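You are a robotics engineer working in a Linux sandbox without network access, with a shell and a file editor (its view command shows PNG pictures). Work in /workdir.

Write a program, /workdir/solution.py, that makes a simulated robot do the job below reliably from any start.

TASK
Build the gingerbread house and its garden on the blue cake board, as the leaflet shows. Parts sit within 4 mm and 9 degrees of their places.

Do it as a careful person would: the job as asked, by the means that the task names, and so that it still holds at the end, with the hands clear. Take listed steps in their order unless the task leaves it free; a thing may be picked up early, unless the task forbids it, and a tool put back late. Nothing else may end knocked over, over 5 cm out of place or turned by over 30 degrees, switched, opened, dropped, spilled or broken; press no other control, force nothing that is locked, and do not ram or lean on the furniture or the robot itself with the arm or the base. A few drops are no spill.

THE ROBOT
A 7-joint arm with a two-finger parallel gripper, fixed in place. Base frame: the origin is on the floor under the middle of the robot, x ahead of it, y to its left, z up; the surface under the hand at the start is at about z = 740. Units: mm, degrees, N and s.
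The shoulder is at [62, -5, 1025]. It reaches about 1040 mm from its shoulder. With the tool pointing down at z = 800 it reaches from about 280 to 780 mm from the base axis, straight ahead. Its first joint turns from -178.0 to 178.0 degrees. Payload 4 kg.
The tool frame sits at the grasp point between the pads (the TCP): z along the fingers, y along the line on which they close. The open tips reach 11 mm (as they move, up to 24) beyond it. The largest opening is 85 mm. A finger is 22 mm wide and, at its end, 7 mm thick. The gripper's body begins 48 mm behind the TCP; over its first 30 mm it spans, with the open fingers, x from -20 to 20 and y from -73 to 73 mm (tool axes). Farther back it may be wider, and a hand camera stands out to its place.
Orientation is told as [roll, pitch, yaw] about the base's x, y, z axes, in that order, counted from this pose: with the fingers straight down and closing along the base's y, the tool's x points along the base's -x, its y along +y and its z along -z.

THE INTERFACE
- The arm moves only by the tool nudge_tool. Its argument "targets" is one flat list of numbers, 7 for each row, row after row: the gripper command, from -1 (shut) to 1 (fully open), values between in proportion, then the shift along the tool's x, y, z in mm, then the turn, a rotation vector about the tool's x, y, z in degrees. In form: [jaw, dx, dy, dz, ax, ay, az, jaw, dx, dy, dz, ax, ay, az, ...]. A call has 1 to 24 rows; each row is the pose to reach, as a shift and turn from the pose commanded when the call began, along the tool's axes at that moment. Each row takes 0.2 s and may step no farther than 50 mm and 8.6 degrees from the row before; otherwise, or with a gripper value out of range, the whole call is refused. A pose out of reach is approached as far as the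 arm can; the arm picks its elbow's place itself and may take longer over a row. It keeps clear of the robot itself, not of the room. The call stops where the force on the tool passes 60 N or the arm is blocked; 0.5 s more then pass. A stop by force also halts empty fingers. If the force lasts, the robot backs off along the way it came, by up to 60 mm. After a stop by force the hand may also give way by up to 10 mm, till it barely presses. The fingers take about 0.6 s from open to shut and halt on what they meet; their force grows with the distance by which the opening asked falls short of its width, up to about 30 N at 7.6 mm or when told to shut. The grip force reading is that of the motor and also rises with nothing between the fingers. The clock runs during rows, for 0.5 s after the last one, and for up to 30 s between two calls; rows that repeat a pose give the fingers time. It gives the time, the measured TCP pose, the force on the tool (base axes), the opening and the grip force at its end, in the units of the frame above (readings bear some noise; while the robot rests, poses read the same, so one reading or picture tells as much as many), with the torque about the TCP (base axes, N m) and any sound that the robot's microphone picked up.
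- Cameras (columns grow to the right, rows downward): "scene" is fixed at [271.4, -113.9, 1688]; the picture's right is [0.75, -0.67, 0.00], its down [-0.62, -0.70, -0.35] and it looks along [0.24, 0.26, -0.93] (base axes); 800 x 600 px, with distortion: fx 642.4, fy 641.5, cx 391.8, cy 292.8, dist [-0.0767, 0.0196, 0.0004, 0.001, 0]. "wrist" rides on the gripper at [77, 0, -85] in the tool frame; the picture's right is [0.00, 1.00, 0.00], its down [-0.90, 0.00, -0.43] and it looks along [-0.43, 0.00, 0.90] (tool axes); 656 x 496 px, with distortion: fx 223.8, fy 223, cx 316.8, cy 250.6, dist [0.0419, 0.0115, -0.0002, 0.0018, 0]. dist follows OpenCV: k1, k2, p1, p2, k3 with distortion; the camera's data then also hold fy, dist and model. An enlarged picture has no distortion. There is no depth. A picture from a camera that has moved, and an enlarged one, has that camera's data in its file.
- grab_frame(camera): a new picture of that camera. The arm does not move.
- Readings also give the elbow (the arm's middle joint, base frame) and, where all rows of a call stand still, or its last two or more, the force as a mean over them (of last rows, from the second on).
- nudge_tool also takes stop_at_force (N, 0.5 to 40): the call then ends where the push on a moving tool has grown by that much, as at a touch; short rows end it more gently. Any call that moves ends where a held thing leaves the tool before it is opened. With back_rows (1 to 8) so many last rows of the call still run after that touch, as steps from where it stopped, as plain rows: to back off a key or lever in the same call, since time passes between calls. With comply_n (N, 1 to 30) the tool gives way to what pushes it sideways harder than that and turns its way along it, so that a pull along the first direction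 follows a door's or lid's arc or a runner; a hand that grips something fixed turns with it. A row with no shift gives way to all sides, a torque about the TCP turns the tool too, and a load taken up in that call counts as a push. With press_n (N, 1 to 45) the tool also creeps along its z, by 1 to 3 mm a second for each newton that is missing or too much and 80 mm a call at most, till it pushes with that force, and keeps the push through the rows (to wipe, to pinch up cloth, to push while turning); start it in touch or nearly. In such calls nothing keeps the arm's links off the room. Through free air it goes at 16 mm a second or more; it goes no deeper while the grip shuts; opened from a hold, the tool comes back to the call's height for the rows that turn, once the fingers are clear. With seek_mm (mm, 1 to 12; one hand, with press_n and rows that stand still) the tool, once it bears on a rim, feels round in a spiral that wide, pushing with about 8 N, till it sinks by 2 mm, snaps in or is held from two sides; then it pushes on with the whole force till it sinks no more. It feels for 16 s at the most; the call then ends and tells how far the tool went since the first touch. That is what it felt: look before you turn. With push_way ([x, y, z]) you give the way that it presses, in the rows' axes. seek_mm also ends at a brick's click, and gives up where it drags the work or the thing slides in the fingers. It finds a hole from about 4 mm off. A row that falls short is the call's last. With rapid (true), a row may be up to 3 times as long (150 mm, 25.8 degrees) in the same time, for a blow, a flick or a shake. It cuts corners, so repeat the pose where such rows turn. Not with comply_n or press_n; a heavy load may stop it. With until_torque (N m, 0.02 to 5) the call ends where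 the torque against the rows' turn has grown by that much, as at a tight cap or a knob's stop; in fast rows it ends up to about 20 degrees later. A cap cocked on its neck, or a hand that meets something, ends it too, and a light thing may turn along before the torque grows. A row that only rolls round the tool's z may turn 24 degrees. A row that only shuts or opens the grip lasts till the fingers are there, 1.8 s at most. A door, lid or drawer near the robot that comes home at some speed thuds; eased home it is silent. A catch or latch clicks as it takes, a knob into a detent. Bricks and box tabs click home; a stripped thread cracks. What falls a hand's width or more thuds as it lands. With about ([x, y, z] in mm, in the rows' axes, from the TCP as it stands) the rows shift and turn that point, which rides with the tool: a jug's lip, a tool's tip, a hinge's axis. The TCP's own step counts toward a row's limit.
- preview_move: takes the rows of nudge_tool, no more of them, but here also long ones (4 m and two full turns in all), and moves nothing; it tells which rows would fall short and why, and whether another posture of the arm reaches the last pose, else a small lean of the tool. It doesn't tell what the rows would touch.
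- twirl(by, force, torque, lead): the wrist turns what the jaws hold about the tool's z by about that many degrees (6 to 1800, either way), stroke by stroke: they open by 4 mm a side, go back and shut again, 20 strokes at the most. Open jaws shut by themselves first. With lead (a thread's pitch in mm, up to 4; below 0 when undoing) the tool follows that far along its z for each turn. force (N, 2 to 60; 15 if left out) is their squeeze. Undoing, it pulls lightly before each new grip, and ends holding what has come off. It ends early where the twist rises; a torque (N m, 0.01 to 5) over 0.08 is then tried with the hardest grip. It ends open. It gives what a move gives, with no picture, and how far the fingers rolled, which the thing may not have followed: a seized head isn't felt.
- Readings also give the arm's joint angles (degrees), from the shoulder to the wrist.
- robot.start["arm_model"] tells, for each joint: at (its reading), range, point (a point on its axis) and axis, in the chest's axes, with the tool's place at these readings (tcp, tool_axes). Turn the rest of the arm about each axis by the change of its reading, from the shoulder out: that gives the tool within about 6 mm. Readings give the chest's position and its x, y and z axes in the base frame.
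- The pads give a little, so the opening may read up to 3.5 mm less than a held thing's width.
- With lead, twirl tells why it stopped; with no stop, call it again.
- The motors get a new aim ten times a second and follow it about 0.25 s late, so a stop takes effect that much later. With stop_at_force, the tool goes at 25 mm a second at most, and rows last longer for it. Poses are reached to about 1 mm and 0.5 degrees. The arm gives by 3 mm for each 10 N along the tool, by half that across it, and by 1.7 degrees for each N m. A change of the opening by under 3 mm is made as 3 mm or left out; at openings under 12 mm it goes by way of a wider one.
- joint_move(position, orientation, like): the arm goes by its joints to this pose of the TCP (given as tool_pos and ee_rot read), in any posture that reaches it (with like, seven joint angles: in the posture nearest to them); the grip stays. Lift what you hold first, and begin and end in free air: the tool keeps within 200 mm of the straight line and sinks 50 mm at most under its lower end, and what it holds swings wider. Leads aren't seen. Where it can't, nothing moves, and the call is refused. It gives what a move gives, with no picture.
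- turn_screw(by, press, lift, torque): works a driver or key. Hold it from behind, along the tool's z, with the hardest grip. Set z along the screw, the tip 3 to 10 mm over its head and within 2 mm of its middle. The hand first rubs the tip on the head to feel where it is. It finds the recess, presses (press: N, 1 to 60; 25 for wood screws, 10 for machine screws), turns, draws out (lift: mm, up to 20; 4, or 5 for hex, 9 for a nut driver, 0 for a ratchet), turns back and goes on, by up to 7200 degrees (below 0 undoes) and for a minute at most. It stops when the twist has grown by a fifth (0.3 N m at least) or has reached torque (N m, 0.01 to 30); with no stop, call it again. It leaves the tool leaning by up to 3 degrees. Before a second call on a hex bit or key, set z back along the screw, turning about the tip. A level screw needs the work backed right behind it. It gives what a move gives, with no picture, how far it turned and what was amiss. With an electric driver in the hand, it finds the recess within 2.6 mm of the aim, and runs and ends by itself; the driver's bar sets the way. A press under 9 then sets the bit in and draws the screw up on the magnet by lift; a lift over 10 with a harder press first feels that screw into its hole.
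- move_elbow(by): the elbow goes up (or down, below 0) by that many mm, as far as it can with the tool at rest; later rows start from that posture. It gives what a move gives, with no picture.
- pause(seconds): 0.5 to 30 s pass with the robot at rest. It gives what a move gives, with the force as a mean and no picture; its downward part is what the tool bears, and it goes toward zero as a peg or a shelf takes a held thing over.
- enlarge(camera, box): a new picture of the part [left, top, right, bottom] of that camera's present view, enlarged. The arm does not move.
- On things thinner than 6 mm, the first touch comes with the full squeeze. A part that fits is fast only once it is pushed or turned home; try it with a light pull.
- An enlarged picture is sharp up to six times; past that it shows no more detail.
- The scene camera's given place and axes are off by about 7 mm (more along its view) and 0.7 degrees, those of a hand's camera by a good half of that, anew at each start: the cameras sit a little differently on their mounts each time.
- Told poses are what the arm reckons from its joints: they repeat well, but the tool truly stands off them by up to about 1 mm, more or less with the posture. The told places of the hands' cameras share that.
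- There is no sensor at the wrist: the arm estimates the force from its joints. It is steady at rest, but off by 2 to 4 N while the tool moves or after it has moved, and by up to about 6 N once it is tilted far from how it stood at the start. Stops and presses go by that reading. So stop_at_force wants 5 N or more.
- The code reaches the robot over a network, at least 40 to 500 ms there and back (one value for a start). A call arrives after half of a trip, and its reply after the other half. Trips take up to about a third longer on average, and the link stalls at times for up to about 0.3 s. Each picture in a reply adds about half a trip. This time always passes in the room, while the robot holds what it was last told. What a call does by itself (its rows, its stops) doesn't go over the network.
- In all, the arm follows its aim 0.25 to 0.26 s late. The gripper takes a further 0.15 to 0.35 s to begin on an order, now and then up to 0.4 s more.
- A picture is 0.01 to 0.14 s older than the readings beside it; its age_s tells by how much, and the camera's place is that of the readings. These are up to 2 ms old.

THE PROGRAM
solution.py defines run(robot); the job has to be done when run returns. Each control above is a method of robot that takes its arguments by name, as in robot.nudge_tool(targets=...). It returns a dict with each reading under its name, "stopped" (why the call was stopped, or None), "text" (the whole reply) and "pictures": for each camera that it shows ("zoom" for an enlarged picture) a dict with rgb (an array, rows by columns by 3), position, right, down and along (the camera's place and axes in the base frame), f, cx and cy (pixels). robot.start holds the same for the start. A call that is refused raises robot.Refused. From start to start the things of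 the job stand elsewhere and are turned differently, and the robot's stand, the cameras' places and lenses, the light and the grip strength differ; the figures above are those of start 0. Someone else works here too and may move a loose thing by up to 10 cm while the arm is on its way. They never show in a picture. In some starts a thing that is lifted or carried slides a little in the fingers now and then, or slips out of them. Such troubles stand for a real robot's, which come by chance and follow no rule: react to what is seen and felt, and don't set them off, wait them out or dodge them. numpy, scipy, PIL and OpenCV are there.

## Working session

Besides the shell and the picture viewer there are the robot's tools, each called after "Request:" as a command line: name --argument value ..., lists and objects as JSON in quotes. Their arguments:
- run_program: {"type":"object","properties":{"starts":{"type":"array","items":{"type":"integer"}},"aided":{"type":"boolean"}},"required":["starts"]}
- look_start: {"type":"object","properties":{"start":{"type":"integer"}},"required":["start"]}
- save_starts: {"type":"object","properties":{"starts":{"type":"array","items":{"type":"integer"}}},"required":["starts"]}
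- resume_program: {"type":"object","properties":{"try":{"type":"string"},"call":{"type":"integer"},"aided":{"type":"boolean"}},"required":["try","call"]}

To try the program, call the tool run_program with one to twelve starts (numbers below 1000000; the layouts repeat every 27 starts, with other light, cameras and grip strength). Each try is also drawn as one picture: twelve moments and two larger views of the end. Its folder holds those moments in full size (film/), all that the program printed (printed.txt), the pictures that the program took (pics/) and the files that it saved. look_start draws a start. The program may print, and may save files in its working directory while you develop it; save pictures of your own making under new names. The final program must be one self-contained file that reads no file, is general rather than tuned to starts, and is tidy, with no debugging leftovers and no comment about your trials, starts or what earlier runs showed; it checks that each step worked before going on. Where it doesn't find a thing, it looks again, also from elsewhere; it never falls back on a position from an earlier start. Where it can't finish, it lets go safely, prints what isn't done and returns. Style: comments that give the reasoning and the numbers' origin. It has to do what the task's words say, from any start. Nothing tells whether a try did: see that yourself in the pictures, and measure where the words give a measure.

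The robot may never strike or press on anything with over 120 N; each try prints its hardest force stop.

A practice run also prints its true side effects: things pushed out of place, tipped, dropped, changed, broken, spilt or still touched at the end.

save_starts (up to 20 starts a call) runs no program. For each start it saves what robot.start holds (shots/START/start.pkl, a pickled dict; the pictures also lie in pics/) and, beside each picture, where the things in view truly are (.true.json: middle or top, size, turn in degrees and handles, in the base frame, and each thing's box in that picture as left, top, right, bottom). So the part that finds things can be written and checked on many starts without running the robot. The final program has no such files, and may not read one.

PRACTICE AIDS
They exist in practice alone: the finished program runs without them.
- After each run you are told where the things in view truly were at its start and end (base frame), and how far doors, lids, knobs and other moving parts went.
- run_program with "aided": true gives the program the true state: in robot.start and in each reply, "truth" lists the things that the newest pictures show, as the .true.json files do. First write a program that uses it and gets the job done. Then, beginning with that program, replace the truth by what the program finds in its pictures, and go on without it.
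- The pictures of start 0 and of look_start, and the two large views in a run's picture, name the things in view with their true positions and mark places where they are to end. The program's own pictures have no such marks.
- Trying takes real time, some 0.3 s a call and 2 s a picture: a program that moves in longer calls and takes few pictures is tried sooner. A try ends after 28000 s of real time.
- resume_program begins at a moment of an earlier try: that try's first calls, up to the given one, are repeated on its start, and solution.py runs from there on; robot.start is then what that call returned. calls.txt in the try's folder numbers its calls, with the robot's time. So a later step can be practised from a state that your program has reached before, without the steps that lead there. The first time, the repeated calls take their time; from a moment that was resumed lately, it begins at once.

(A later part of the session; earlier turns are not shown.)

```bash
cd /workdir && cat src/d_arm.py src/e_parts.py
```

```text
from c_vision import *  # DEV

# ------------------------------------------------------------------ the arm

DOWN = pose(y=180)     # the tool's axes when its told orientation is zero


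class Setback(Exception):
    """A step didn't go as planned; the job can go on after another look."""


class Chain:
    """The arm's kinematics, from the model that the robot gives at the start."""

    def __init__(self, start):
        model = start["arm_model"]
        chest = np.eye(4)
        chest[:3, :3], chest[:3, 3] = np.transpose(start["chest axes"]), start["chest position"]
        self.at = np.radians(model["at"])
        # Some room is kept to each limit, as the robot picks its elbow's place itself.
        self.low, self.high = (np.radians(model["range"]) + np.radians([8, -8])).T
        self.axes, self.points = unit(np.array(model["axis"]) @ chest[:3, :3].T), apply(chest, model["point"])
        self.tool = np.eye(4)
        self.tool[:3, :3] = Rotation.from_matrix(chest[:3, :3] @ np.transpose(model["tool_axes"])).as_matrix()
        self.tool[:3, 3] = apply(chest, model["tcp"])
        self.shoulder = np.r_[self.points[0, :2], self.points[1, 2]]
        self.crossers = np.array([np.cross(np.eye(3), axis) for axis in self.axes])

    def forward(self, q):
        """For rows of joint angles: the tool's poses, and each joint's axis and a point on it."""
        R, t = np.tile(np.eye(3), (len(q), 1, 1)), np.zeros((len(q), 3))
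        axes, points = np.empty((2, len(q), 7, 3))
        for j, K in enumerate(self.crossers):
            axes[:, j], points[:, j] = R @ self.axes[j], R @ self.points[j] + t
            turn = (q[:, j] - self.at[j])[:, None, None]
            R = R @ (np.eye(3) + np.sin(turn) * K + (1 - np.cos(turn)) * (K @ K))
            t = points[:, j] - R @ self.points[j]
        T = np.tile(np.eye(4), (len(q), 1, 1))
        T[:, :3, :3], T[:, :3, 3] = R @ self.tool[:3, :3], R @ self.tool[:3, 3] + t
        return T, axes, points

    def stretch(self, T):
        """How far beyond its range each pose takes the wrist: within 728 mm of the
        shoulder (the straight arm has 735) and 250 mm clear of the robot's axis."""
        wrist = T[..., :3, 3] - WRIST_LENGTH * T[..., :3, 2]
        return np.maximum(np.linalg.norm(wrist - self.shoulder, axis=-1) - 728,
                          250 - np.linalg.norm(wrist[..., :2], axis=-1))

    def drawn_in(self, T):
        """The poses, moved level toward the robot as far as it takes to reach them easily."""
        wrist = T[..., :3, 3] - WRIST_LENGTH * T[..., :3, 2] - self.shoulder
        most = np.sqrt((715 ** 2 - wrist[..., 2:] ** 2).clip(0))
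        out = wrist * [1, 1, 0]
        return shifted(T, -unit(out) * (np.linalg.norm(out, axis=-1, keepdims=True) - most).clip(0))

    def solve(self, T, roll=150, slack=0):
        """Joint angles with the elbow up for each pose, and whether they reach it with
        the last joint within roll degrees of its middle and the wrist within slack of its range."""
        T = np.reshape(T, (-1, 4, 4))
        wrist = T[:, :3, 3] - WRIST_LENGTH * T[:, :3, 2] - self.shoulder
        q = np.tile(np.radians([0, 35, 0, 75, 0, 70, 0]), (len(T), 1))
        q[:, 0] = np.arctan2(wrist[:, 1], wrist[:, 0])
        for k in range(30):
            F, axes, points = self.forward(q)
            if k == 0:
                D = np.swapaxes(F[:, :3, :3], 1, 2) @ T[:, :3, :3]
                q[:, 6] = -np.arctan2(D[:, 1, 0] - D[:, 0, 1], D[:, 0, 0] + D[:, 1, 1])
                continue
            # 300 mm of shift weigh as much as a radian of turn.
            turn = Rotation.from_matrix(T[:, :3, :3] @ np.swapaxes(F[:, :3, :3], 1, 2)).as_rotvec()
            error = np.c_[(T[:, :3, 3] - F[:, :3, 3]) / 300, turn][..., None]
            J = np.concatenate([np.cross(axes, F[:, None, :3, 3] - points) / 300, axes], 2)
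            drift = np.zeros((len(T), 7, 1))
            drift[:, 2, 0] = -0.3 * q[:, 2] * (k < 22)
            Jt = np.swapaxes(J, 1, 2)
            step = (drift + J @ np.linalg.solve(Jt @ J + 1e-3 * np.eye(6), error - Jt @ drift))[..., 0]
            q += step * np.minimum(1, 0.4 / np.abs(step).max(1, keepdims=True).clip(1e-9))
            q[:, :6] = q[:, :6].clip(self.low[:6], self.high[:6])
            q[:, 6] = (q[:, 6] + np.pi) % (2 * np.pi) - np.pi
        reached = np.linalg.norm(error[..., 0], axis=1) * 300 < 1 + slack
        return q, reached & (np.abs(q[:, 6]) < np.radians(roll)) & (self.stretch(T) < slack)


class Arm:
    """The robot's controls, and what it last told of itself."""

    def __init__(self, robot):
        self.robot, self.chain = robot, Chain(robot.start)
        self.note(robot.start)
        self.asked = min(85.0, self.opening)
        self.lens = robot.start["pictures"]["wrist"]
        self.told_camera = inv(self.T) @ camera_pose(self.lens)
        self.mount, self.cast = np.eye(4), np.zeros(2)

    @property
    def camera(self):
        """The hand camera's true pose in the tool frame."""
        return self.told_camera @ self.mount

    def note(self, reply, aim=None):
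        """Keep the readings, and the commanded pose from which the next rows will count.

        The tool ends about 0.3 mm and 0.15 degrees off that pose, at random. Chasing this
        error only makes the arm hunt, so within three times as much the reading corrects
        the aim by a small share only. After a stop, the reading is all there is to go by.
        """
        roll, pitch, yaw = reply["ee_rot"]
        self.T = pose(reply["tool_pos"], roll, pitch, yaw) @ DOWN
        self.q = np.radians(reply["joint angles"])
        self.opening, self.squeeze = reply["opening"], reply["grasp_force"]
        self.stopped = reply.get("stopped")
        self.aim = self.T
        if aim is not None and not self.stopped:
            usual, kept = np.repeat([0.9, 0.45], 3), np.repeat([0.8, 0.93], 3)
            self.aim = self.T @ twist(untwist(inv(self.T) @ aim).clip(-usual, usual) * kept)
        log("   arm", reply, None if aim is None else untwist(inv(aim) @ self.T))  # DEV

    def call(self, control, **arguments):
        try:
            return getattr(self.robot, control)(**arguments)
        except self.robot.Refused as refusal:
            raise Setback(f"{control} was refused: {refusal}") from refusal

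    def send(self, poses, **options):
        rows = [[2 * self.asked / 85 - 1, *untwist(inv(self.aim) @ T)] for T in poses]
        self.note(self.call("nudge_tool", targets=np.ravel(rows).tolist(), **options), poses[-1])

    def follow(self, path, stride=40, **options):
        """Go through the poses in straight lines, at most stride mm and 7.5 degrees a row."""
        poses = [self.aim]
        for B in path:
            A = poses[-1]
            distance, turn = apart(A, B)
            rows = int(max(distance / stride, turn / 7.5)) + 1
            poses += [between(A, B, (k + 1) / rows) for k in range(rows)]
        # The first and last steps are halved, so as not to jolt what is held.
        poses[0] = between(poses[0], poses[1], 0.5)
        poses[-1:] = [between(poses[-2], poses[-1], 0.7), poses[-1], poses[-1]]
        for batch in np.array_split(poses, -(-len(poses) // 24)):
            self.send(batch, **options)
            if self.stopped:
                raise Setback(f"the arm was stopped: {self.stopped}")
            distance, turn = apart(self.T, batch[-1])
            if distance > 8 or turn > 1.5:
                raise Setback("the arm fell short of its aim")

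    def raise_elbow(self):
        """Over many moves the elbow drifts to one side, which uses up the joints' range."""
        if abs(np.degrees(self.q[2])) > 30:
            with contextlib.suppress(Setback):
                self.note(self.call("move_elbow", by=200), self.aim)

    def unwind(self, T):
        """If the arm is wound far from its plain posture, go to T by the joints to end in
        that posture. For free air only. If that is refused, the arm works as it is."""
        plain = self.chain.solve([self.T, T])[0]
        if np.degrees(np.abs(self.q - plain[0])[:6].max()) > 45:
            angles = Rotation.from_matrix((T @ DOWN)[:3, :3]).as_euler("xyz", degrees=True)
            with contextlib.suppress(Setback):
                self.note(self.call("joint_move", position=T[:3, 3].tolist(), orientation=angles.tolist(),
                                    like=np.degrees(plain[1]).tolist()))

    def jaw(self, opening):
        self.asked = float(np.clip(opening, 0, 85))
        self.send([self.aim])

    def pinch(self, width, shortfalls):
        """Close on a thing of this width with about 3 N; False if it isn't what was expected.

        Gingerbread snaps under the 20 N that come once the opening asked is over a millimetre
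        under its width, so the ask creeps down in steps. Changes of under 3 mm aren't made
        as asked, so each step starts from an opening 6 mm wider.
        """
        for short in shortfalls:
            self.jaw(width + 6)
            self.jaw(width - short)
            log("pinch", width, short, self.opening, self.squeeze)  # DEV
            if self.squeeze > (1.5 if short >= shortfalls[-2] else 2.3):
                return abs(self.opening - width) < 1.5 and self.squeeze < 20
            # A plate that stands askew to the pads is in effect thicker, and the next step would snap it.
            if width == THICK and self.squeeze > 0.5 and self.opening > width + 0.4 and short > 0.5:
                return False
        return False

    def look(self, points, margin):
        """An enlarged hand picture of the part of the view that holds these points."""
        lens = self.lens
        p = apply(inv(self.T @ self.camera), points)
        p = p[:, :2] / p[:, 2:].clip(20)
        p *= 1 + lens["dist"][0] * np.sum(p ** 2, 1, keepdims=True).clip(0, 3)
        uv = p * lens["f"] + (lens["cx"], lens["cy"])
        size = np.array(lens["rgb"].shape[1::-1])
        low, high = (uv.min(0) - margin).clip(0, size), (uv.max(0) + margin).clip(0, size)
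        half = size / 2 * np.clip(((high - low) / size).max(), 1 / 5, 1)
        middle = ((low + high) / 2).clip(half, size - half)
        box = np.r_[middle - half, middle + half].round().astype(int)
        picture = self.call("enlarge", camera="wrist", box=box.tolist())["pictures"]["zoom"]
        view = View(picture, camera_pose(picture) @ self.mount, self.cast)
        record(view, picture, self)  # DEV
        return view
from d_arm import *  # DEV

# ------------------------------------------------------------------ the parts and the ways to hold them

# What the pads close on. steps tells by how much the opening asked falls short of the width,
# one try after the other: the pads' give keeps the force near 3 N from about 0.7 mm to 1.3 mm
# on a plate, and to 1.8 mm on thicker things. play is how far the part may turn in the fingers
# about the tool's x, y and z.
Contact = collections.namedtuple("Contact", "steps play")
FACES = Contact((0.1, 0.4, 0.55, 0.7, 0.85, 1.0, 1.15), (0.3, 2, 0.3))
ENDS = Contact((0.0, 0.4, 0.8, 1.1, 1.4, 1.7, 2.0, 2.3, 2.6), (1, 4, 1))
BLOCK = Contact((1.0, 1.3, 1.6, 1.9, 2.2), (0.5, 3, 0.5))
KNOB = Contact(BLOCK.steps, (1, 3, 3))
BALL = Contact((2.0, 2.5, 3.0), (3, 4, 3))      # boiled sugar takes a firmer grip


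class Grip:
    """The tool's pose in a part's frame, the width between the pads, and how much to avoid it."""

    def __init__(self, T, width, contact, cost, touch, spare):
        self.T, self.width, self.contact, self.cost = T, width, contact, cost
        self.wide = min(85, round(width + spare))     # the opening on the way in and out
        self.pivot = shifted(np.eye(4), touch)        # the middle of the contact, in the tool frame


def grips(point, closing, width, contact, tilts, bites, offsets=(0,), cost=0.0, way=-Z, spare=11):
    """Grips on a point, closing along an axis. The tool comes along way, tilted about that
    axis; its tips reach bite past the point, with the pads shifted sideways by offset."""
    found = []
    for y, tilt in itertools.product((closing, -closing), tilts):
        z = np.cos(np.radians(tilt)) * way + np.sin(np.radians(tilt)) * np.cross(y, way)
        axes = np.c_[np.cross(y, z), y, z]
        for bite, offset in itertools.product(bites, offsets):
            T, touch = np.eye(4), np.array([-offset, 0, tip(width) - bite])
            T[:3, :3], T[:3, 3] = axes, point - axes @ touch
            extra = (min(abs(tilt), 70) / 60) ** 2 + 0.3 * (bites[0] - bite) + 0.1 * abs(offset)
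            found.append(Grip(T, width, contact, cost + extra, touch, spare))
    return found


def level_axes(step):
    return [pose(z=yaw)[:3, 0] for yaw in range(0, 180, step)]


def either_way(*tilts):
    return sorted({*tilts, *(-t for t in tilts)})


class Kind:
    """What like parts share.

    stances are the ways it can rest on a level surface (poses over that surface), flips the
    turns that leave it looking the same, and stages the heights over its place at which it
    is looked at on the way down.
    """

    def __init__(self, solid, ways_to_hold, stances, stages, turn=180):
        self.solid, self.grips, self.stances, self.stages = solid, ways_to_hold, stances, stages
        self.colour = solid.shapes[0].colour
        self.flips = np.array([pose(z=yaw) for yaw in range(0, 360, turn)])
        self.round, self.flat = turn < 90, solid.high[1] < THICK

    def plain(self, T):
        """The same pose, but for a round part turned about its stick till its y is level."""
        return T @ pose(z=np.degrees(np.arctan2(T[2, 1], T[2, 0]))) if self.round else T

    def error(self, T, goal):
        """The distance and the turn from a pose to a goal, whichever way round the part is."""
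        distance = np.linalg.norm(apply(T, self.solid.middle) - apply(goal, self.solid.middle))
        if self.round:
            return distance, angle(T[:3, 2], goal[:3, 2])
        return distance, min(apart(T, goal @ flip)[1] for flip in self.flips)


def plate_kind(solid, height, bites, across=None, stages=(28, 15)):
    """A plate is held by its faces at this height. Where that can't be done, it is held by
    its ends: across gives the height and the width there. The last stage clears the rails
    (9.5 mm high) or the parts between which it goes down."""
    held = grips(height * Z, Y, THICK, FACES, either_way(0, 15, 30, 45, 55, 65), bites)
    if across:
        # Lying, it is only 7 mm high: slanted pads take it with their lower corners.
        ends = (across[0] * Z, X, across[1], ENDS)
        held += grips(*ends, either_way(0, 12, 24), [7, 5], cost=2.5)
        held += grips(*ends, either_way(35, 45, 55), [3, 2], [-8, 8], cost=2.5)
        held += grips(*ends, either_way(90), [1.8], cost=2.5)
    return Kind(solid, held, [np.eye(4), pose((0, 0, THICK / 2), x=90)], stages)


@lru_cache(maxsize=None)
def head_grips():
    """A lollipop's head can be held from any side but the stick's; in a tight spot, with
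    the pads off its middle and only 3 mm to spare on each side."""
    held = [g for axis in level_axes(15) for g in grips(0 * Z, axis, 22, BALL, [0], [8])]
    for lean, around, roll in itertools.product((20, 35, 50, 80, 110), range(0, 360, 30), range(0, 180, 15)):
        _, closing, back = (pose(y=lean, z=around) @ pose(z=roll))[:3, :3].T
        head, cost = (0 * Z, closing, 22, BALL, [0]), (min(lean, 50) / 60) ** 2
        held += grips(*head, [8, 5], cost=cost, way=-back)
        held += grips(*head, [5], [0, -6, 6], cost + 2, -back, spare=6)
    return held


def lollipop_kind(colour):
    # Lying, it rests on its head and on the end of its stick.
    stances = [pose((0, 0, 11), y=90 - np.degrees(np.arcsin(9 / STICK)))]
    return Kind(lollipop(colour), head_grips(), stances, [34, 21], turn=15)


def chimney_kind():
    ways = (BLOCK, either_way(0, 20, 35, 45, 55, 70, 90, 135, 180), [8, 5], [0, -5, 5])
    held = grips(23 * Z, Y, 22, *ways) + grips(23 * Z, X, 32, *ways, cost=0.5)
    stances = [np.eye(4), pose((0, 0, 11), x=90), pose((0, 0, 16), y=90), pose((0, 0, 36.5), x=180)]
    return Kind(CHIMNEY, held, stances, [28, 15])


def roof_kind():
    ways = (KNOB, either_way(0, 15, 30), [7.5, 5.5, 3.5])
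    return Kind(ROOF, [g for axis in level_axes(30) for g in grips(17 * Z, axis, 17.7, *ways)], [np.eye(4)], [26, 13])


def cornerwise(half, play):
    """The two ways for a foot of this half width to pass the stop blocks (7.7 mm high) at the
    ends of its slot: first with one corner, 3 mm under their tops, and then with the other.
    Each corner goes by while the plate is shifted away from its block, which nearly doubles the play."""
    ways = []
    for side in (-1, 1):
        slope, shift = side * np.degrees(np.arcsin(2.75 / half)), 0.8 * side * play
        first, second = pose((-shift, 0, 7.5), y=slope), pose((shift, 0, 7.5), y=slope)
        ways.append([shifted(first, 6 * Z), first, first, second, second, pose((shift, 0, 3.5)), pose(3 * Z)])
    return ways


# A side piece has only 1.4 mm to spare at each gable, and a corner that caught on one would
# lever it over. Turned by 28 degrees it has 3.8 mm. It is turned back once it is 10 mm down
# between them, where a touch only nudges them apart.
SIDELONG = [[pose(83 * Z, z=turn), pose(52 * Z, z=turn), pose(52 * Z), pose(49 * Z)] for turn in (-28, 28)]


class Thing:
    """A solid with its pose, once found, and the thing that it rests on and moves with."""

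    def __init__(self, name, solid):
        self.name, self.solid, self.T, self.base = name, solid, None, None


class Part(Thing):
    """goal is its place on the board, and entries are the ways into that place, if it isn't
    straight down. It comes packed at rest on its holder. guides are the parts that it has to
    fit, follows tells along which of the board's axes, and last is where it was before it was missed."""

    def __init__(self, name, kind, goal, holder, rest, entries=()):
        super().__init__(name, kind.solid)
        self.kind, self.goal, self.holder, self.rest, self.entries = kind, goal, holder, rest, entries
        self.guides, self.follows, self.last = [], None, None


def kit(slotted, flat):
    """The parts in the leaflet's order."""
    window, door = (plate_kind(solid, 89, [12, 9]) for solid in (WINDOW, DOOR))
    side, roof = plate_kind(SIDE, 52, [11, 8], (31, 69), [98, 85]), roof_kind()
    forked = plate_kind(FORKED, 53, [11, 8], (28.4, 48.6))
    # The pads must stay above the forked half's prongs, which reach 66 mm.
    pointed = plate_kind(POINTED, 75, [6.5, 4], (28.4, 48.6), [80, 41])
    figure, fence = plate_kind(FIGURE, 54, [11, 8], (41.2, 50.2)), plate_kind(FENCE, 22, [8, 6], (19, 64.2))
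    # A roof lies on the slopes with its lower edge 1.2 mm short of the gables' hooks.
    eave = pose((GABLE[5][0], 0, GABLE[5][1]), y=PITCH) @ pose((-34.6 - 1.2, 0, 0))
    # The chimney's notch sits where the roofs' upper faces would meet.
    ridge = GABLE[6][1] + THICK / np.cos(np.radians(PITCH)) - 12.3
    head = pose((0, 0, STICK))
    parts = [
        Part("window gable", window, BACK, slotted, SLOTS[5], cornerwise(50.1, 2.6)),
        Part("door gable", door, FRONT, slotted, SLOTS[6], cornerwise(50.1, 2.6)),
        Part("left side piece", side, WALLS[0], slotted, SLOTS[0], SIDELONG),
        Part("right side piece", side, WALLS[1], slotted, SLOTS[1], SIDELONG),
        Part("left roof", roof, HOUSE @ pose(z=180) @ eave, flat, ROOF_RESTS[0]),
        Part("right roof", roof, HOUSE @ eave, flat, ROOF_RESTS[1]),
        Part("chimney", chimney_kind(), HOUSE @ pose((0, 0, ridge)), flat, pose((135, 0, 0), z=90)),
        Part("forked tree half", forked, TREE, slotted, SLOTS[3], cornerwise(29.1, 1.5)),
        Part("pointed tree half", pointed, TREE @ pose(z=90), slotted, SLOTS[4]),
        Part("red lollipop", lollipop_kind("red"), SOCKETS[0] @ head, flat, STICK_RESTS[0] @ head),
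        Part("yellow lollipop", lollipop_kind("yellow"), SOCKETS[1] @ head, flat, STICK_RESTS[1] @ head),
        Part("figure", figure, FIGURE_SLOT, slotted, SLOTS[2], cornerwise(18.9, 1.6)),
        Part("left fence", fence, FENCE_SLOTS[0], flat, FENCE_RESTS[0], cornerwise(32.1, 1.5)),
        Part("right fence", fence, FENCE_SLOTS[1], flat, FENCE_RESTS[1], cornerwise(32.1, 1.5)),
    ]
    for group, guides, follows in ((parts[2:4], parts[:2], Y), (parts[4:7], parts[:2], X), (parts[8:9], parts[7:8], X + Y)):
        for part in group:
            part.guides, part.follows = guides, follows
    return parts
```

```bash
cd /workdir && cat src/f_bench.py src/h_planner.py
```

```text
from e_parts import *  # DEV

# ------------------------------------------------------------------ the bench and getting about on it

CLUTTER = 800.0    # the cloths and boxes around the work reach about 60 mm above the table
MARGIN = 12.0      # kept to everything on the way from place to place
CLOSE = (3.5, 7.0)  # mm and degrees: the task's 4 and 9, less what a measurement may be off by


class Relief:
    """The height of whatever is within MARGIN of each spot around the robot."""

    CELL, REACH = 4.0, 1200.0

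    def __init__(self, things):
        heights = np.full((int(2 * self.REACH / self.CELL),) * 2, CLUTTER, np.float32)
        for solid, T in things:
            points = apply(T, solid.skin(3 if solid.radius < 200 else 10)[0])
            np.maximum.at(heights, self.cells(points), points[:, 2])
        size = 2 * int(MARGIN / self.CELL) + 1
        self.heights = cv2.dilate(heights, cv2.getStructuringElement(cv2.MORPH_ELLIPSE, (size, size)))

    def cells(self, points):
        k = ((points[..., :2] + self.REACH) / self.CELL).astype(int).clip(0, int(2 * self.REACH / self.CELL) - 1)
        return k[..., 0], k[..., 1]

    def lift(self, poses, points):
        """How far each pose has to go up for its points to clear everything."""
        p = apply(poses, points)
        return (self.heights[self.cells(p)] + MARGIN - p[..., 2]).max(-1)


def arch(needs):
    """The lowest heights, one for each need, that meet them all without a dip between."""
    heights = np.array(needs, float)
    for i, j in itertools.combinations(range(len(needs)), 2):
        heights[i:j + 1] = np.maximum(heights[i:j + 1], np.linspace(needs[i], needs[j], j - i + 1))
    return heights


class Bench:
    """Where everything is, and the ways for the hand between it."""

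    def __init__(self, arm):
        self.arm = arm
        self.board, self.leaflet = Thing("board", BOARD), Thing("leaflet", LEAFLET_ROOM)
        self.slotted, self.flat = Thing("slotted holder", SLOTTED), Thing("flat holder", FLAT)
        self.parts = kit(self.slotted, self.flat)
        self.things = [self.board, self.slotted, self.flat, self.leaflet, *self.parts]
        # The part in the fingers, the grip on it, and its pose in the tool frame: as it
        # was gripped and as it was last seen.
        self.held, self.grip, self.gripped, self.in_hand = None, None, None, None

    def around(self, *leaving):
        """The (solid, pose) pairs of the things that have been found, without these."""
        return [(t.solid, t.T) for t in self.things if t.T is not None and t not in (self.held, *leaving)]

    def screens(self, T):
        """What of the hand and its load would stand before the camera with the tool at T."""
        hand = [(fingers(round(max(self.arm.opening, 1))), T)]
        return hand + [(self.held.solid, T @ self.in_hand)] if self.held else hand

    def look(self, points, margin=10):
        view = self.arm.look(points, margin)
        view.screens = self.screens(view.T @ inv(self.arm.camera))
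        return view

    def move(self, thing, T):
        """Note a thing's new pose, and take along what rests on it."""
        for part in self.parts:
            if part.base is thing and part.T is not None:
                part.T = T @ inv(thing.T) @ part.T
        thing.T = T

    def in_place(self, part):
        if part is self.held or part.T is None:
            return False
        return np.all(np.less(part.kind.error(part.T, self.board.T @ part.goal), CLOSE))

    def relief(self):
        return Relief(self.around())

    def moving_points(self, opening=None):
        """The surface of the hand and of what it holds, in the tool frame."""
        points = hand_points(round(self.arm.asked if opening is None else opening))
        return np.r_[points, apply(self.in_hand, self.held.solid.skin(5)[0])] if self.held else points

    def route(self, A, joints, B):
        """Poses that lead up from A, over everything and down to B, or None.

        The tool turns as the joints would take it from their angles at A, which keeps the
        last joint within its range. The way bows toward the robot where that saves a climb,
        and is drawn in where the climb takes it out of reach.
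        """
        chain, points, relief = self.arm.chain, self.moving_points(), self.relief()
        q = np.r_[[joints], chain.solve(B)[0]]
        steps = int(max(np.linalg.norm(B[:2, 3] - A[:2, 3]) / 17, np.degrees(np.abs(q[1] - q[0]).max()) / 3.5)) + 1
        share = np.linspace(0, 1, 2 * (steps // 2) + 3)[:, None]
        level = chain.forward(q[0] + share * (q[1] - q[0]))[0]
        level[0], level[-1] = A, B
        line = A[:3, 3] + share * (B[:3, 3] - A[:3, 3])
        ways = []
        for bow in (0, 50, 100):
            poses = level.copy()
            poses[:, :3, 3] = line - unit(line * [1, 1, 0]) * bow * np.sin(np.pi * share)
            for _ in range(2):
                poses[1:-1] = chain.drawn_in(poses[1:-1])
                poses[:, 2, 3] = line[:, 2]
                poses[:, 2, 3] = arch(line[:, 2] + relief.lift(poses, points).clip(0))
            ways.append((poses[:, 2, 3].max() + bow / 2, poses[::2]))
        for _, poses in sorted(ways, key=lambda way: way[0]):
            # A repeated pose keeps the lagging arm from cutting a corner.
            rise = [poses[0]] * 2 if poses[0, 2, 3] > A[2, 3] + 1 else []
            fall = [poses[-1]] * 2 if poses[-1, 2, 3] > B[2, 3] + 1 else []
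            path = [*rise, *poses[1:-1], *fall, B]
            if chain.solve(path, roll=180, slack=5)[1].all():
                return path
        return None

    def way_to(self, T):
        """A route from here to T, if need be by way of a high pose near the robot."""
        arm = self.arm
        path = self.route(arm.T, arm.q, T)
        if path is None:
            bearing = np.degrees(np.arctan2(*(arm.T + T)[1::-1, 3]))
            via = pose(z=bearing) @ pose((450, 0, TABLE_TOP + 300), z=180) @ DOWN
            legs = self.route(arm.T, arm.q, via), self.route(via, arm.chain.solve(via)[0][0], T)
            path = [*legs[0], *legs[1]] if all(legs) else None
        return path

    def travel(self, T):
        path = self.way_to(T)
        if path is None:
            raise Setback("there is no clear way there")
        self.arm.follow(path, 45)
        self.arm.raise_elbow()

    def viewpoints(self, target, distance):
        """Clear, reachable tool poses that have the target this far from the camera, in the
        part of the picture that the fingers leave free."""
        poses = []
        for yaw, pitch, aside, up in itertools.product(range(0, 360, 20), (-20, 0, 20), (-25, 0, 25), (10, 25)):
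            T = pose(z=yaw) @ DOWN @ pose(y=pitch)
            C = T @ self.arm.camera
            poses.append(shifted(T, target - apply(C @ pose(x=up, y=aside), distance * Z)))
        poses = np.array(poses)
        poses = poses[(self.relief().lift(poses, self.moving_points()) < 0) & (self.arm.chain.stretch(poses) < -15)]
        q, reached = self.arm.chain.solve(poses) if len(poses) else (np.zeros((0, 7)), [])
        return poses[reached], q[reached]

    def tour(self, points, count, leaving=(), earlier=(), turning=False, face=None):
        """Look at these points from so many sides, each one well apart from those before.
        With turning, the tool's headings are well apart too. face is the normal of a
        plate, which tells little when seen edge on."""
        centre = (points.min(0) + points.max(0)) / 2
        distance = max(165.0, 1.3 * np.linalg.norm(points - centre, axis=1).max())
        options = [self.viewpoints(centre, distance + more) for more in (0, 70)]
        poses, q = (np.concatenate(c) for c in zip(*options))
        cameras = poses @ self.arm.camera
        ways = cameras[:, :3, 3] - centre
        own = np.linalg.norm(ways, axis=1) / 100 + ((angle(ways, Z) - 27) / 15) ** 2
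        if face is not None:
            own += ((0.6 - np.abs(unit(ways) @ face)).clip(0) / 0.15) ** 2
        probes = points[np.random.default_rng(0).permutation(len(points))[:40]]
        others, views = self.around(*leaving), []
        for _ in range(count):
            cost = own + 0.5 * np.abs(q - self.arm.q).max(1)
            for view in [*earlier, *views]:
                cost += ((45 - angle(ways, view.eye - centre)).clip(0) / 15) ** 2
                cost += turning * ((75 - angle(cameras[:, :3, 0], view.T[:3, 0])).clip(0) / 15) ** 2
            best = np.argsort(cost)[:25]
            for i in best:
                view = View(self.arm.lens, cameras[i], screens=self.screens(poses[i]))
                cost[i] += 8 * (1 - view.sees(probes, others).mean())
            for i in best[np.argsort(cost[best])][:8]:
                if self.way_to(poses[i]):
                    self.travel(poses[i])
                    views.append(self.look(points))
                    break
        if not views:
            raise Setback("there is no place to look from")
        return views
from g_finder import *  # DEV

# ------------------------------------------------------------------ choosing how to hold a part

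STANDOFF = pose((0, 0, -45))    # where the open hand waits, from the pose of a grip
STEEPEST = 67                   # beyond this tilt the wrist would come down on the table
REGRIP = 4                      # the cost of putting a part down for a new grip


def room(points, things):
    """How near each set of points comes to the table or the things, up to 5 mm."""
    gaps = [solid.distance(apply(inv(T), points), 5).min(-1) for solid, T in things]
    return np.min([points[..., 2].min(-1) - TABLE_TOP, *gaps], 0).clip(max=5)


def tightness(gap):
    """The cost of passing things by so many mm; poses are known to about one."""
    return np.where(gap > 1.2, ((5 - gap) / 2.5) ** 2, np.inf)


def lean(tools):
    return angle(tools[..., :3, 2], -Z)


class Move:
    """A grip, and where the part is to go with it: a pose in the frame of a base."""

    def __init__(self, grip, base, place):
        self.grip, self.base, self.place = grip, base, place


class Planner:
    """Weighs the grips that suit both ends of a move. Costs are plain numbers, about 1
    for each thing that is rather awkward, and infinite for what can't be done."""

    def __init__(self, bench):
        self.bench, self.arm = bench, bench.arm
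        self.failures = collections.Counter()

    def effort(self, tools, lift):
        """What it costs the arm to work at these poses, stand off from them and lift."""
        chain, tilt = self.arm.chain, lean(tools)
        # The camera should look down on the work, not along the table.
        glance = angle(apply(tools, [(0, 0, 40)])[:, 0] - (tools @ self.arm.camera)[:, :3, 3], -Z)
        cost = np.where(tilt < STEEPEST, (tilt / 50) ** 2 + ((glance - 35).clip(0) / 25) ** 2, np.inf)
        left = np.isfinite(cost)
        if left.any():
            poses = np.concatenate([shifted(tools[left], lift * Z), tools[left], tools[left] @ STANDOFF])
            q, reached = chain.solve(poses)
            bend, roll = np.degrees(q[:, 5:]).T
            # The arm is least exact when its elbow or its wrist is straight.
            strain = (1.5 + chain.stretch(poses) / 25).clip(0) ** 2 + (1.5 - np.abs(bend) / 12).clip(0) ** 2
            cost[left] += np.where(reached, strain + (roll / 150) ** 6, np.inf).reshape(3, -1).mean(0)
        return cost

    def crowding(self, part, T, grip):
        """What it costs to have the hand so near to things, with the part at T: open on its
        way in and out, and shut on its way up and down."""
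        bench, tool = self.bench, T @ grip.T
        others = bench.around(part)
        opened = [tool @ shifted(np.eye(4), share * STANDOFF[:3, 3]) for share in (0, 0.2, 0.45, 0.7, 1)]
        opened += [shifted(opened[-1], height * Z) for height in (20, 45, 80)]
        shut = [shifted(tool, height * Z) for height in (0, 10, 25, 50, 80)]
        hand = apply(np.array(opened), hand_points(grip.wide)).reshape(-1, 3)
        gap = min(room(hand, others + [(part.solid, T)]),
                  room(apply(np.array(shut), hand_points(round(grip.width))).reshape(-1, 3), others))
        # Off the board and the holders, nothing is known of what lies about.
        low = hand[(hand[:, 2] < CLUTTER) & (np.linalg.norm(hand - T[:3, 3], axis=1) > 50)]
        for slab in (bench.board, bench.slotted, bench.flat):
            low = low[np.any(np.abs(apply(inv(slab.T), low)[:, :2]) > slab.solid.high[:2] + 15, 1)]
        return tightness(gap) + (CLUTTER - low[:, 2].min(initial=CLUTTER)) / 15

    def holds(self, part, T):
        """The ways to take a part that rests at T, best first: for each the least that it can
        cost, the grip, and a function that works out the full cost, which is slow."""
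        ways = part.kind.grips
        ways = [g for g, tilt in zip(ways, lean(T @ np.array([g.T for g in ways]))) if tilt < STEEPEST]
        if not ways:
            return []
        # The finger tips alone rule out most grips in a tight spot. Shut, they may only touch the part.
        tools, own = T @ np.array([g.T for g in ways]), [(part.solid, T)]
        opened = apply(tools, [finger_tips(g.wide) for g in ways])
        shut = apply(np.array([g.T for g in ways]), [finger_tips(round(g.width)) for g in ways])
        tight = tightness(room(opened, self.bench.around(part) + own))
        tight[part.solid.distance(shut, 1).min(-1) < -1.2] = np.inf
        costs = np.array([g.cost + self.failures[part, g] for g in ways])
        best = np.argsort(costs + tight)[:500]
        costs[best] += self.effort(tools[best], 30)
        found = [(costs[i] + tight[i], ways[i], lru_cache(lambda i=i: costs[i] + self.crowding(part, T, ways[i])))
                 for i in best if np.isfinite(costs[i] + tight[i])]
        return sorted(found, key=lambda hold: hold[0])

    def choose(self, part, holds, base, place, limit):
        """The cheapest (cost, move) under a limit that takes a part to a place with one of the holds."""
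        places = place @ part.kind.flips
        ends, best = base.T @ places, (limit, None)
        # Each term can only add to the cost, so the slow ones are left out where it is too high already.
        for least, grip, full in holds:
            if least >= best[0] - 0.1:
                break
            if lean(ends @ grip.T).min() < STEEPEST and full() < best[0] - 0.1:
                costs = full() + self.effort(ends @ grip.T, part.kind.stages[0] + 5)
                for j in np.argsort(costs):
                    if costs[j] < best[0] - 0.1:
                        option = (costs[j] + self.crowding(part, ends[j], grip), Move(grip, base, places[j]))
                        best = min(best, option, key=lambda choice: choice[0])
        return best

    def stopovers(self, part):
        """Free places to put a part down, as (base, place): the holders' slots for a plate,
        and the middle of the flat holder in any stance in which the part doesn't topple."""
        bench, kind = self.bench, part.kind
        places = [(bench.slotted, S) for S in SLOTS] + [(bench.flat, S) for S in FENCE_RESTS] if kind.flat else []
        for S in spun(part.solid.middle * [1, 1, 0], [(10, 0, 0)], 45, kind.stances[1:] if kind.flat else kind.stances):
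            places.append((bench.flat, shifted(S, -apply(S, part.solid.skin(2)[0])[:, 2].min() * Z)))
        return [(base, S) for base, S in places if room(surface(part.solid, base.T @ S), bench.around(part, base)) > 4]

    def present_holds(self, part):
        return [(0.0, self.bench.grip, lambda: 0.0)] if self.bench.held else self.holds(part, part.T)

    def plan(self, part):
        """The next move for a part: to its place if one grip can do that, or else to a
        stopover from which another grip can."""
        board, holds = self.bench.board, self.present_holds(part)
        cost, move = self.choose(part, holds, board, part.goal, 40)
        for base, place in self.stopovers(part) if cost > 2 * REGRIP else []:
            there, first = self.choose(part, holds, base, place, cost - REGRIP)
            if first:
                onward = self.holds(part, base.T @ place)
                rest, second = self.choose(part, onward, board, part.goal, cost - REGRIP - there)
                if second:
                    cost, move = there + REGRIP + rest, first
        if move is None:
            raise Setback("no grip can take it there")
        _state["cost"] = cost  # DEV
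        log("plan", part.name, cost, move.base.name, "w", move.grip.width, "tilts", *[lean(T @ move.grip.T) for T in (part.T, move.base.T @ move.place)])  # DEV
        return move

    def aside(self, part):
        """The easiest move that takes a part out of the way."""
        holds, (cost, move) = self.present_holds(part), (40, None)
        for base, place in self.stopovers(part):
            cost, better = self.choose(part, holds, base, place, cost)
            move = better or move
        if move is None:
            raise Setback("there is nowhere to put it down")
        return move

    def entry(self, part, target):
        """The tool's poses along that way into the held part's place which suits the arm best."""
        bench, chain = self.bench, self.arm.chain

        def cost(tools):
            q, reached = chain.solve(tools, roll=165)
            hand = apply(tools, hand_points(round(bench.grip.width))).reshape(-1, 3)
            return not reached.all(), -min(room(hand, bench.around()), 3), np.abs(q[:, 5:] - [1.2, 0]).max(0).sum()

        return min((target @ np.array(way) @ inv(bench.in_hand) for way in part.entries), key=cost, default=[])
```

```bash
cd /workdir && cat src/g_finder.py
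```

```text
from f_bench import *  # DEV

# ------------------------------------------------------------------ finding things

GOOD = 0.55        # a right pose has over this share of its outline on the pictures' edges
ON_TABLE = (8, 8, 0.3, 0.03, 0.03, 3)     # the freedom of a slab that lies on the table

SLAB = Solid(BOARD.shapes[:1])
# For the first search: the board's top in a rim of table, and the foot of the leaflet on the table.
RIMMED_BOARD = Pattern(*[("blue", (-130, -117, 0), (130, 117, 0))] * 4,
                       *[("wood", (s * 132, -130, -13), (s * 145, 130, -13)) for s in (-1, 1)],
                       *[("wood", (-130, s * 120, -13), (130, s * 133, -13)) for s in (-1, 1)])
LEAFLET_FOOT = Pattern(*[("white", (s * 208, 1, 2), (s * x, 9, 18)) for s in (-1, 1) for x in (0, 170)],
                       *[("wood", (s * 210, -20, 0), (0, -2, 0)) for s in (-1, 1)],
                       *[("wood", (s * 214, -5, 0), (s * 245, 9, 18)) for s in (-1, 1)])


def bounds(solid, T, more=0.0):
    """The corners of a box around a solid."""
    return apply(T, list(itertools.product(*zip(solid.low - more, solid.high + more))))


def levelled(T, z):
    return pose((*T[:2, 3], z), z=heading(T))


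def surface(solid, T):
    return apply(T, solid.patches(200)[0])


def merit(found):
    """A fit's quality, less for one that rests on few points."""
    return found.quality * found.count / (found.count + 15)


def best_fit(solid, starts, views, freedom, others=(), reach=5.0):
    """The best of the fits from each of some poses."""
    fits = [fit(solid, T, views, freedom, others, reach, T @ pose(solid.middle)) for T in starts]
    return max(fits, key=merit, default=Fit(None))


def blue_patch(picture):
    """Where a picture shows a light blue patch as large as the board, or None."""
    view = View(picture, camera_pose(picture))
    cells = np.mgrid[-1000:1000:10, -1000:1000:10].transpose(1, 2, 0)
    uv = view.project(np.dstack([cells, np.full(cells.shape[:2], BOARD_TOP)]))
    # The floor and the clothes have blue in them too, but are darker than the picture's average.
    light = view.smooth(1.0)[..., 2] > np.median(view.rgb)
    blue = sample(view.colour("blue") * light, uv)
    share = cv2.blur(blue, (19, 19)) - 0.7 * cv2.blur(blue, (45, 45))
    best = np.unravel_index(share.argmax(), share.shape)
    return np.r_[cells[best], TABLE_TOP] if share[best] > 0.2 else None


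class Finder:
    """Finds the things on the bench and keeps the bench's account of them up to date."""

    def __init__(self, bench):
        self.bench, self.arm = bench, bench.arm

    def overview(self, spot):
        """Three wide pictures around a spot, from well above the leaflet's top."""
        reach = np.clip(np.hypot(*spot[:2]) - 120, 390, 520)
        bearing = np.degrees(np.arctan2(spot[1], spot[0]))
        first = -np.sign(np.degrees(self.arm.q[0]) - bearing) or 1
        views = []
        for turn in (-22, 0, 22):
            T = pose(z=bearing + first * turn) @ pose((reach, 0, TABLE_TOP + 360), z=180) @ DOWN @ pose(y=20)
            if self.bench.leaflet.T is None:
                # Till it is known where the leaflet stands, the hand has to stay above it.
                if self.arm.T[2, 3] < T[2, 3] - 10:
                    self.arm.follow([self.arm.chain.drawn_in(shifted(self.arm.T, Z * (T[2, 3] - self.arm.T[2, 3])))])
                self.arm.unwind(T)
            self.bench.travel(T)
            views.append(self.bench.look(apply(T @ self.arm.camera, [(-78, -100, 100), (78, 15, 100)]), 0))
        return views

    def spots_to_try(self):
        """Where the board may be: by the first pictures, by the scene camera once the arm
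        has moved, and at last all around the front of the robot."""
        for picture in self.arm.robot.start["pictures"].values():
            yield blue_patch(picture)
        for bearing in (0, 70, -70):
            yield apply(pose(z=bearing), 550 * X)
            yield blue_patch(self.arm.call("grab_frame", camera="scene")["pictures"]["scene"])

    def find_board(self, views, centre, reach):
        """The board's outline is the same turned by a half, and nearly so by a quarter;
        the icing rails tell which way round it lies."""
        clues = Clues(views)
        places = clues.spots("blue", grid(centre, reach, 15, [BOARD_TOP]), 50, 120)
        slabs = clues.hunt(RIMMED_BOARD, spun(0 * Z, places, 10), (10, 10, 0, 0, 0, 5), keep=1, count=400)
        starts = [T @ pose(z=turn) for T in slabs for turn in (0, 90, 180, 270)]
        found = best_fit(BOARD, starts, views, ON_TABLE, reach=10)
        log("board", found)  # DEV
        if found.quality > 0.4:
            self.bench.move(self.bench.board, levelled(found.T, BOARD_TOP))
        return found.quality > 0.4

    def packed(self, holder):
        """The parts that are still on a holder, as one solid in the holder's frame. The
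        small ones are left out, as they may have been knocked off."""
        parts = [p for p in self.bench.parts if p.base is holder and p.solid.radius > 36]
        return joined([(p.solid, p.rest) for p in parts]) if parts else None

    def survey(self):
        """Find everything, and learn how the hand camera sits on its mount."""
        bench, arm = self.bench, self.arm
        for thing in bench.things:
            thing.T = None
        arm.jaw(85)
        for spot in self.spots_to_try():
            if spot is not None:
                views = self.overview(spot)
                for view in views:
                    view.wobble = 2.0       # the camera's mount isn't known yet
                # The table fills most of these pictures.
                self.balance(views, np.concatenate([v.chroma()[::8, ::8].reshape(-1, 2) for v in views]), WOOD_CHROMA)
                if self.find_board(views, spot, 350):
                    break
        else:
            raise Setback("the board isn't to be seen")
        top = apply(bench.board.T, grid(0 * Z, 110, 8, [0]))
        self.balance(views, np.concatenate([sample(v.chroma(), v.project(top[v.sees(top)])) for v in views]), BLUE_CHROMA)
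        for part in bench.parts:
            part.base = part.holder
        self.find_leaflet(views)
        for holder in (bench.slotted, bench.flat):
            self.find_holder(holder, views)
        show("overview", views, bench.around(bench.leaflet) + [(LEAFLET, bench.leaflet.T)])  # DEV
        close = self.calibrate(views)
        self.find_leaflet(views)
        self.take_stock(views, close)

    def take_stock(self, views=None, close=()):
        """Check on everything from above, and look for what isn't where it was."""
        bench = self.bench
        if views is None:
            views = self.overview(bench.board.T[:3, 3])
            self.follow_board(views)
        for holder in (bench.slotted, bench.flat):
            self.follow_holder(holder, views)
        missing = []
        for part in bench.parts:
            if part is not bench.held and part.T is not None:
                found = self.refit(part, views)
                if found.quality > GOOD:
                    part.T = found.T
                # Built parts hide and shade each other, so it takes more to call one of them gone.
                elif found.count > 15 and found.quality < (0.25 if part.base is bench.board else GOOD):
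                    missing.append((part, found.quality))
        for part, _ in missing:
            part.last, part.T, part.base = part.T, None, None
        for part in bench.parts:
            if part is not bench.held and part.T is None:
                self.search(part, [*views, *close], bench.board.T[:3, 3], 450)
        for part, quality in missing:
            if part.T is None and quality > 0.25:
                part.T = part.last
        show("stock", [*views, *close], bench.around(bench.leaflet))  # DEV

    def follow_board(self, views):
        bench = self.bench
        found = fit(BOARD, bench.board.T, views, ON_TABLE, bench.around(bench.board, bench.leaflet), reach=5)
        log("board", found)  # DEV
        if found.quality > GOOD:
            bench.move(bench.board, levelled(found.T, BOARD_TOP))
        elif not self.find_board(views, bench.board.T[:3, 3], 200):
            raise Setback("the board isn't to be seen")

    def follow_holder(self, holder, views):
        """A holder is much the colour of the table, so it is found by the parts on it."""
        bench, packed = self.bench, self.packed(holder)
        if packed is None:
            return
        found = fit(packed, holder.T, views, ON_TABLE, reach=8)
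        if found.quality < 0.45:
            places = grid(apply(holder.T, packed.middle), 130, 8, [holder.T[2, 3] + packed.middle[2]])
            poses = spun(packed.middle, places, 6)
            poses = poses[angle(poses[:, :3, 0], holder.T[:3, 0]) < 50]
            clues = Clues(views, bench.around(*[p for p in bench.parts if p.base is holder]))
            starts = clues.hunt(packed, poses, (6, 6, 0, 0, 0, 3), keep=3, count=300)
            found = best_fit(packed, starts, views, ON_TABLE, reach=7)
        log(holder.name, found)  # DEV
        if found.quality > 0.45:
            bench.move(holder, levelled(found.T, TABLE_TOP + HOLDER_THICK))

    def find_leaflet(self, views):
        """It stands behind the board and faces the robot."""
        centre, clues = self.bench.board.T[:3, 3], Clues(views)
        poses = spun(0 * Z, grid(centre, 380, 12, [TABLE_TOP]), 6)
        back = poses[:, :3, 1]
        poses = poses[(angle(back, poses[:, :3, 3] - centre) < 30) & (angle(back, centre * [1, 1, 0]) < 60)]
        self.bench.leaflet.T = clues.hunt(LEAFLET_FOOT, poses, (8, 8, 0, 0, 0, 3), keep=1, count=240)[0]

    def find_holder(self, holder, views):
        """The trees mark the slotted holder, and a roof's knob the flat one."""
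        bench, level = self.bench, TABLE_TOP + HOLDER_THICK
        colour, anchor = ("green", (0, 0, 25)) if holder is bench.slotted else ("red", (-35, 0, 18))
        clues = Clues(views, bench.around())
        places = clues.spots(colour, grid(bench.board.T[:3, 3], 450, 8, [level + anchor[2]]), 3, 2000)
        starts = clues.hunt(self.packed(holder), spun(anchor, places, 6), (8, 8, 0, 0, 0, 3), keep=3, count=300)
        found = best_fit(self.packed(holder), starts, views, ON_TABLE, reach=7)
        log(holder.name, found)  # DEV
        if found.quality < 0.3:
            raise Setback(f"the {holder.name} isn't to be seen")
        holder.T = levelled(found.T, level)
        for part in bench.parts:
            if part.holder is holder:
                part.T = holder.T @ part.rest

    def balance(self, views, shades, known):
        """Take the camera's colour cast from the shades of a surface of known colour."""
        self.arm.cast = np.clip(self.arm.cast + np.median(shades, 0) - known, -0.25, 0.25)
        for view in views:
            view.cast = self.arm.cast
            view.forget()

    def calibrate(self, distant):
        """Solve for the board's pose and the camera's mount together, from four sides and
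        from afar. The told mount is off by about 4 mm and 0.4 degrees. The rails are too
        much alike to be matched from that far off, so the bare slab comes first."""
        bench, arm = self.bench, self.arm
        views = bench.tour(surface(BOARD, bench.board.T), 4, [bench.board], turning=True) + distant
        for view in distant:
            view.wobble = 0.6
        for solid, reach in ((SLAB, 20), (SLAB, 6), (BOARD, 3), (BOARD, 1.5)):
            found = fit(solid, levelled(bench.board.T, BOARD_TOP), views, ON_TABLE, reach=reach, mount=(4, 4, 6, 0.5, 0.5, 0.5))
            log("calibrated", found, untwist(found.mount))  # DEV
            bench.board.T, arm.mount = found.T, arm.mount @ found.mount
            for view in views:
                view.T = view.T @ found.mount
        if found.quality < GOOD:
            raise Setback("the board moved while it was being measured")
        return views[:-len(distant)]

    def refit(self, part, views, freedom=None):
        """The pose of a part that should be resting where it was last known. A wide scan can be
        led astray by shadows and a narrow one can fall short, so both are tried."""
        freedom = freedom or ((2, 2, 0.7, 3, 3, 3) if part.kind.round else (2, 2, 0.5, 0.6, 0.3, 1.5))
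        others = self.bench.around(part, self.bench.leaflet)
        found = max((best_fit(part.solid, [part.T], views, freedom, others, reach) for reach in (2, 4)), key=merit)
        log("confirm", part.name, found)  # DEV
        return found

    def confirm(self, part, view, freedom=None, least=GOOD):
        found = self.refit(part, [view], freedom)
        if found.quality > least and found.count > 10:
            part.T = found.T
        return part.T is found.T

    def study(self, part, views=()):
        """Measure a part that may have tipped or shifted, from near by and from two sides, or
        from two more if those leave a doubt. views are any pictures of it that there are already."""
        bench, expected, views, settled = self.bench, part.T, list(views), 0
        others, face = bench.around(part, bench.leaflet), expected[:3, 1] if part.kind.flat else None
        built = part.kind.error(expected, bench.board.T @ part.goal)[0] < 30
        for count in (2, 4):
            views += bench.tour(surface(part.solid, expected), count - len(views), [part], views, face=face)
            # On the board, it is measured against the board in each picture.
            for view in views[settled:] if built else []:
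                found = self.fit_board(view, expected)
                if found.quality > GOOD:
                    view.shift(bench.board.T @ inv(found.T))
            settled = len(views)
            found = best_fit(part.solid, [expected], views, (3, 3, 3, 6, 6, 6), others, reach=5)
            log("study", part.name, found, true_off(part, found.T))  # DEV
            show("study " + part.name, views, [(part.solid, found.T)])  # DEV
            # A fit that stays where the part was left needs less support from the pictures.
            stayed = np.all(np.less(part.kind.error(found.T, expected), (2.5, 4)))
            part.T = part.kind.plain(found.T) if found.quality > (0.5 if stayed else 0.7) else None
            if part.T is not None or self.search(part, views, expected[:3, 3], 110):
                return
            part.T = expected
        part.last, part.T = expected, None
        raise Setback("it isn't where it was")

    def seek(self, part):
        """Look from three more sides around where a lost part was last known to be."""
        centre = np.r_[part.last[:2, 3], TABLE_TOP]
        views = self.bench.tour(grid(centre, 160, 25, [BOARD_TOP + 10]), 3)
        if not self.search(part, views, centre, 250):
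            raise Setback("it isn't to be seen")

    def fit_board(self, view, place):
        """The board as one view shows it, best known around a place on it."""
        bench = self.bench
        found = fit(BOARD, bench.board.T, [view], (2, 2, 0.2, 0.03, 0.03, 0.5), bench.around(bench.board, bench.leaflet),
                    reach=3, pivot=pose(place[:3, 3]))
        log("board", found)  # DEV
        return found

    def check_board(self, view, place):
        """Refine the board's pose around a place on it."""
        found = self.fit_board(view, place)
        if found.quality > GOOD:
            self.bench.move(self.bench.board, levelled(found.T, BOARD_TOP))
        return found.quality > GOOD

    def check_hold(self, view):
        """Measure how the held part sits in the fingers. If a side of it isn't where it
        should be, it may have slid between the pads: then poses all around are tried."""
        bench, part, grip = self.bench, self.bench.held, self.bench.grip
        tool, others = view.T @ inv(self.arm.camera), bench.around(bench.leaflet)
        bare = copy.copy(view)
        bare.screens = view.screens[:1]

        def from_slide(x, z, turn, play):
            T = tool @ grip.pivot @ pose((x, 0, z), y=turn) @ inv(grip.pivot) @ bench.gripped
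            return fit(part.solid, T, [bare], play, others, reach=4, pivot=tool @ grip.pivot)

        found = from_slide(0, 0, 0, (1, 0.5, 0.7, *grip.contact.play))
        log("hold", "q%.2f/%.2f n%d" % (found.quality, found.weakest, found.count), untwist(inv(tool @ grip.pivot) @ found.T @ grip.T @ grip.pivot), true_off(part, found.T))  # DEV
        if found.quality < 0.7 or found.weakest < 0.25:
            play = np.maximum((4, 0.5, 4, 0, 6, 0), (0, 0, 0, *grip.contact.play))
            slides = itertools.product((0, -5, 5), (0, 5), (0, -9, 9))
            slid = max((from_slide(*slide, play) for slide in slides), key=lambda f: 3 * merit(f) + f.weakest)
            log("slid?", "q%.2f/%.2f n%d" % (slid.quality, slid.weakest, slid.count), untwist(inv(tool @ grip.pivot) @ slid.T @ grip.T @ grip.pivot), true_off(part, slid.T))  # DEV
            if slid.quality > 0.7 and 3 * merit(slid) + slid.weakest > 3 * merit(found) + found.weakest + 0.5:
                found, bench.gripped = slid, inv(tool) @ slid.T
        if found.quality > GOOD:
            bench.in_hand = inv(tool) @ found.T
        return found.quality > GOOD

    def search(self, part, views, centre, reach):
        """Look through the views for a part that may be lying anywhere within reach."""
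        bench, kind = self.bench, part.kind
        others = bench.around(part, bench.leaflet)
        clues = Clues(views, others)
        places = clues.spots(kind.colour, grid(centre, reach, 5, TABLE_TOP + np.arange(5, 80, 6)), 4, 400)
        if kind.round:
            # First the head, then the way its stick points.
            heads = clues.hunt(Solid(part.solid.shapes[:1]), spun(0 * Z, places, 360), (4, 4, 4, 0, 0, 0), keep=2)
            stances = [pose(y=lean) for lean in range(0, 140, 6)]
            starts = [T for H in heads for T in clues.hunt(part.solid, spun(0 * Z, [H[:3, 3]], 6, stances), (1, 1, 1, 3, 3, 3), keep=2)]
        else:
            starts = clues.hunt(part.solid, spun(part.solid.middle, places, 20, kind.stances), (4, 4, 4, 6, 6, 10), keep=6)
        found = best_fit(part.solid, starts, views, (4, 4, 4, 8, 8, 8), others, reach=4)
        log("search", part.name, found)  # DEV
        if found.quality > GOOD:
            part.T, part.base = kind.plain(found.T), None
        return part.T is not None
```

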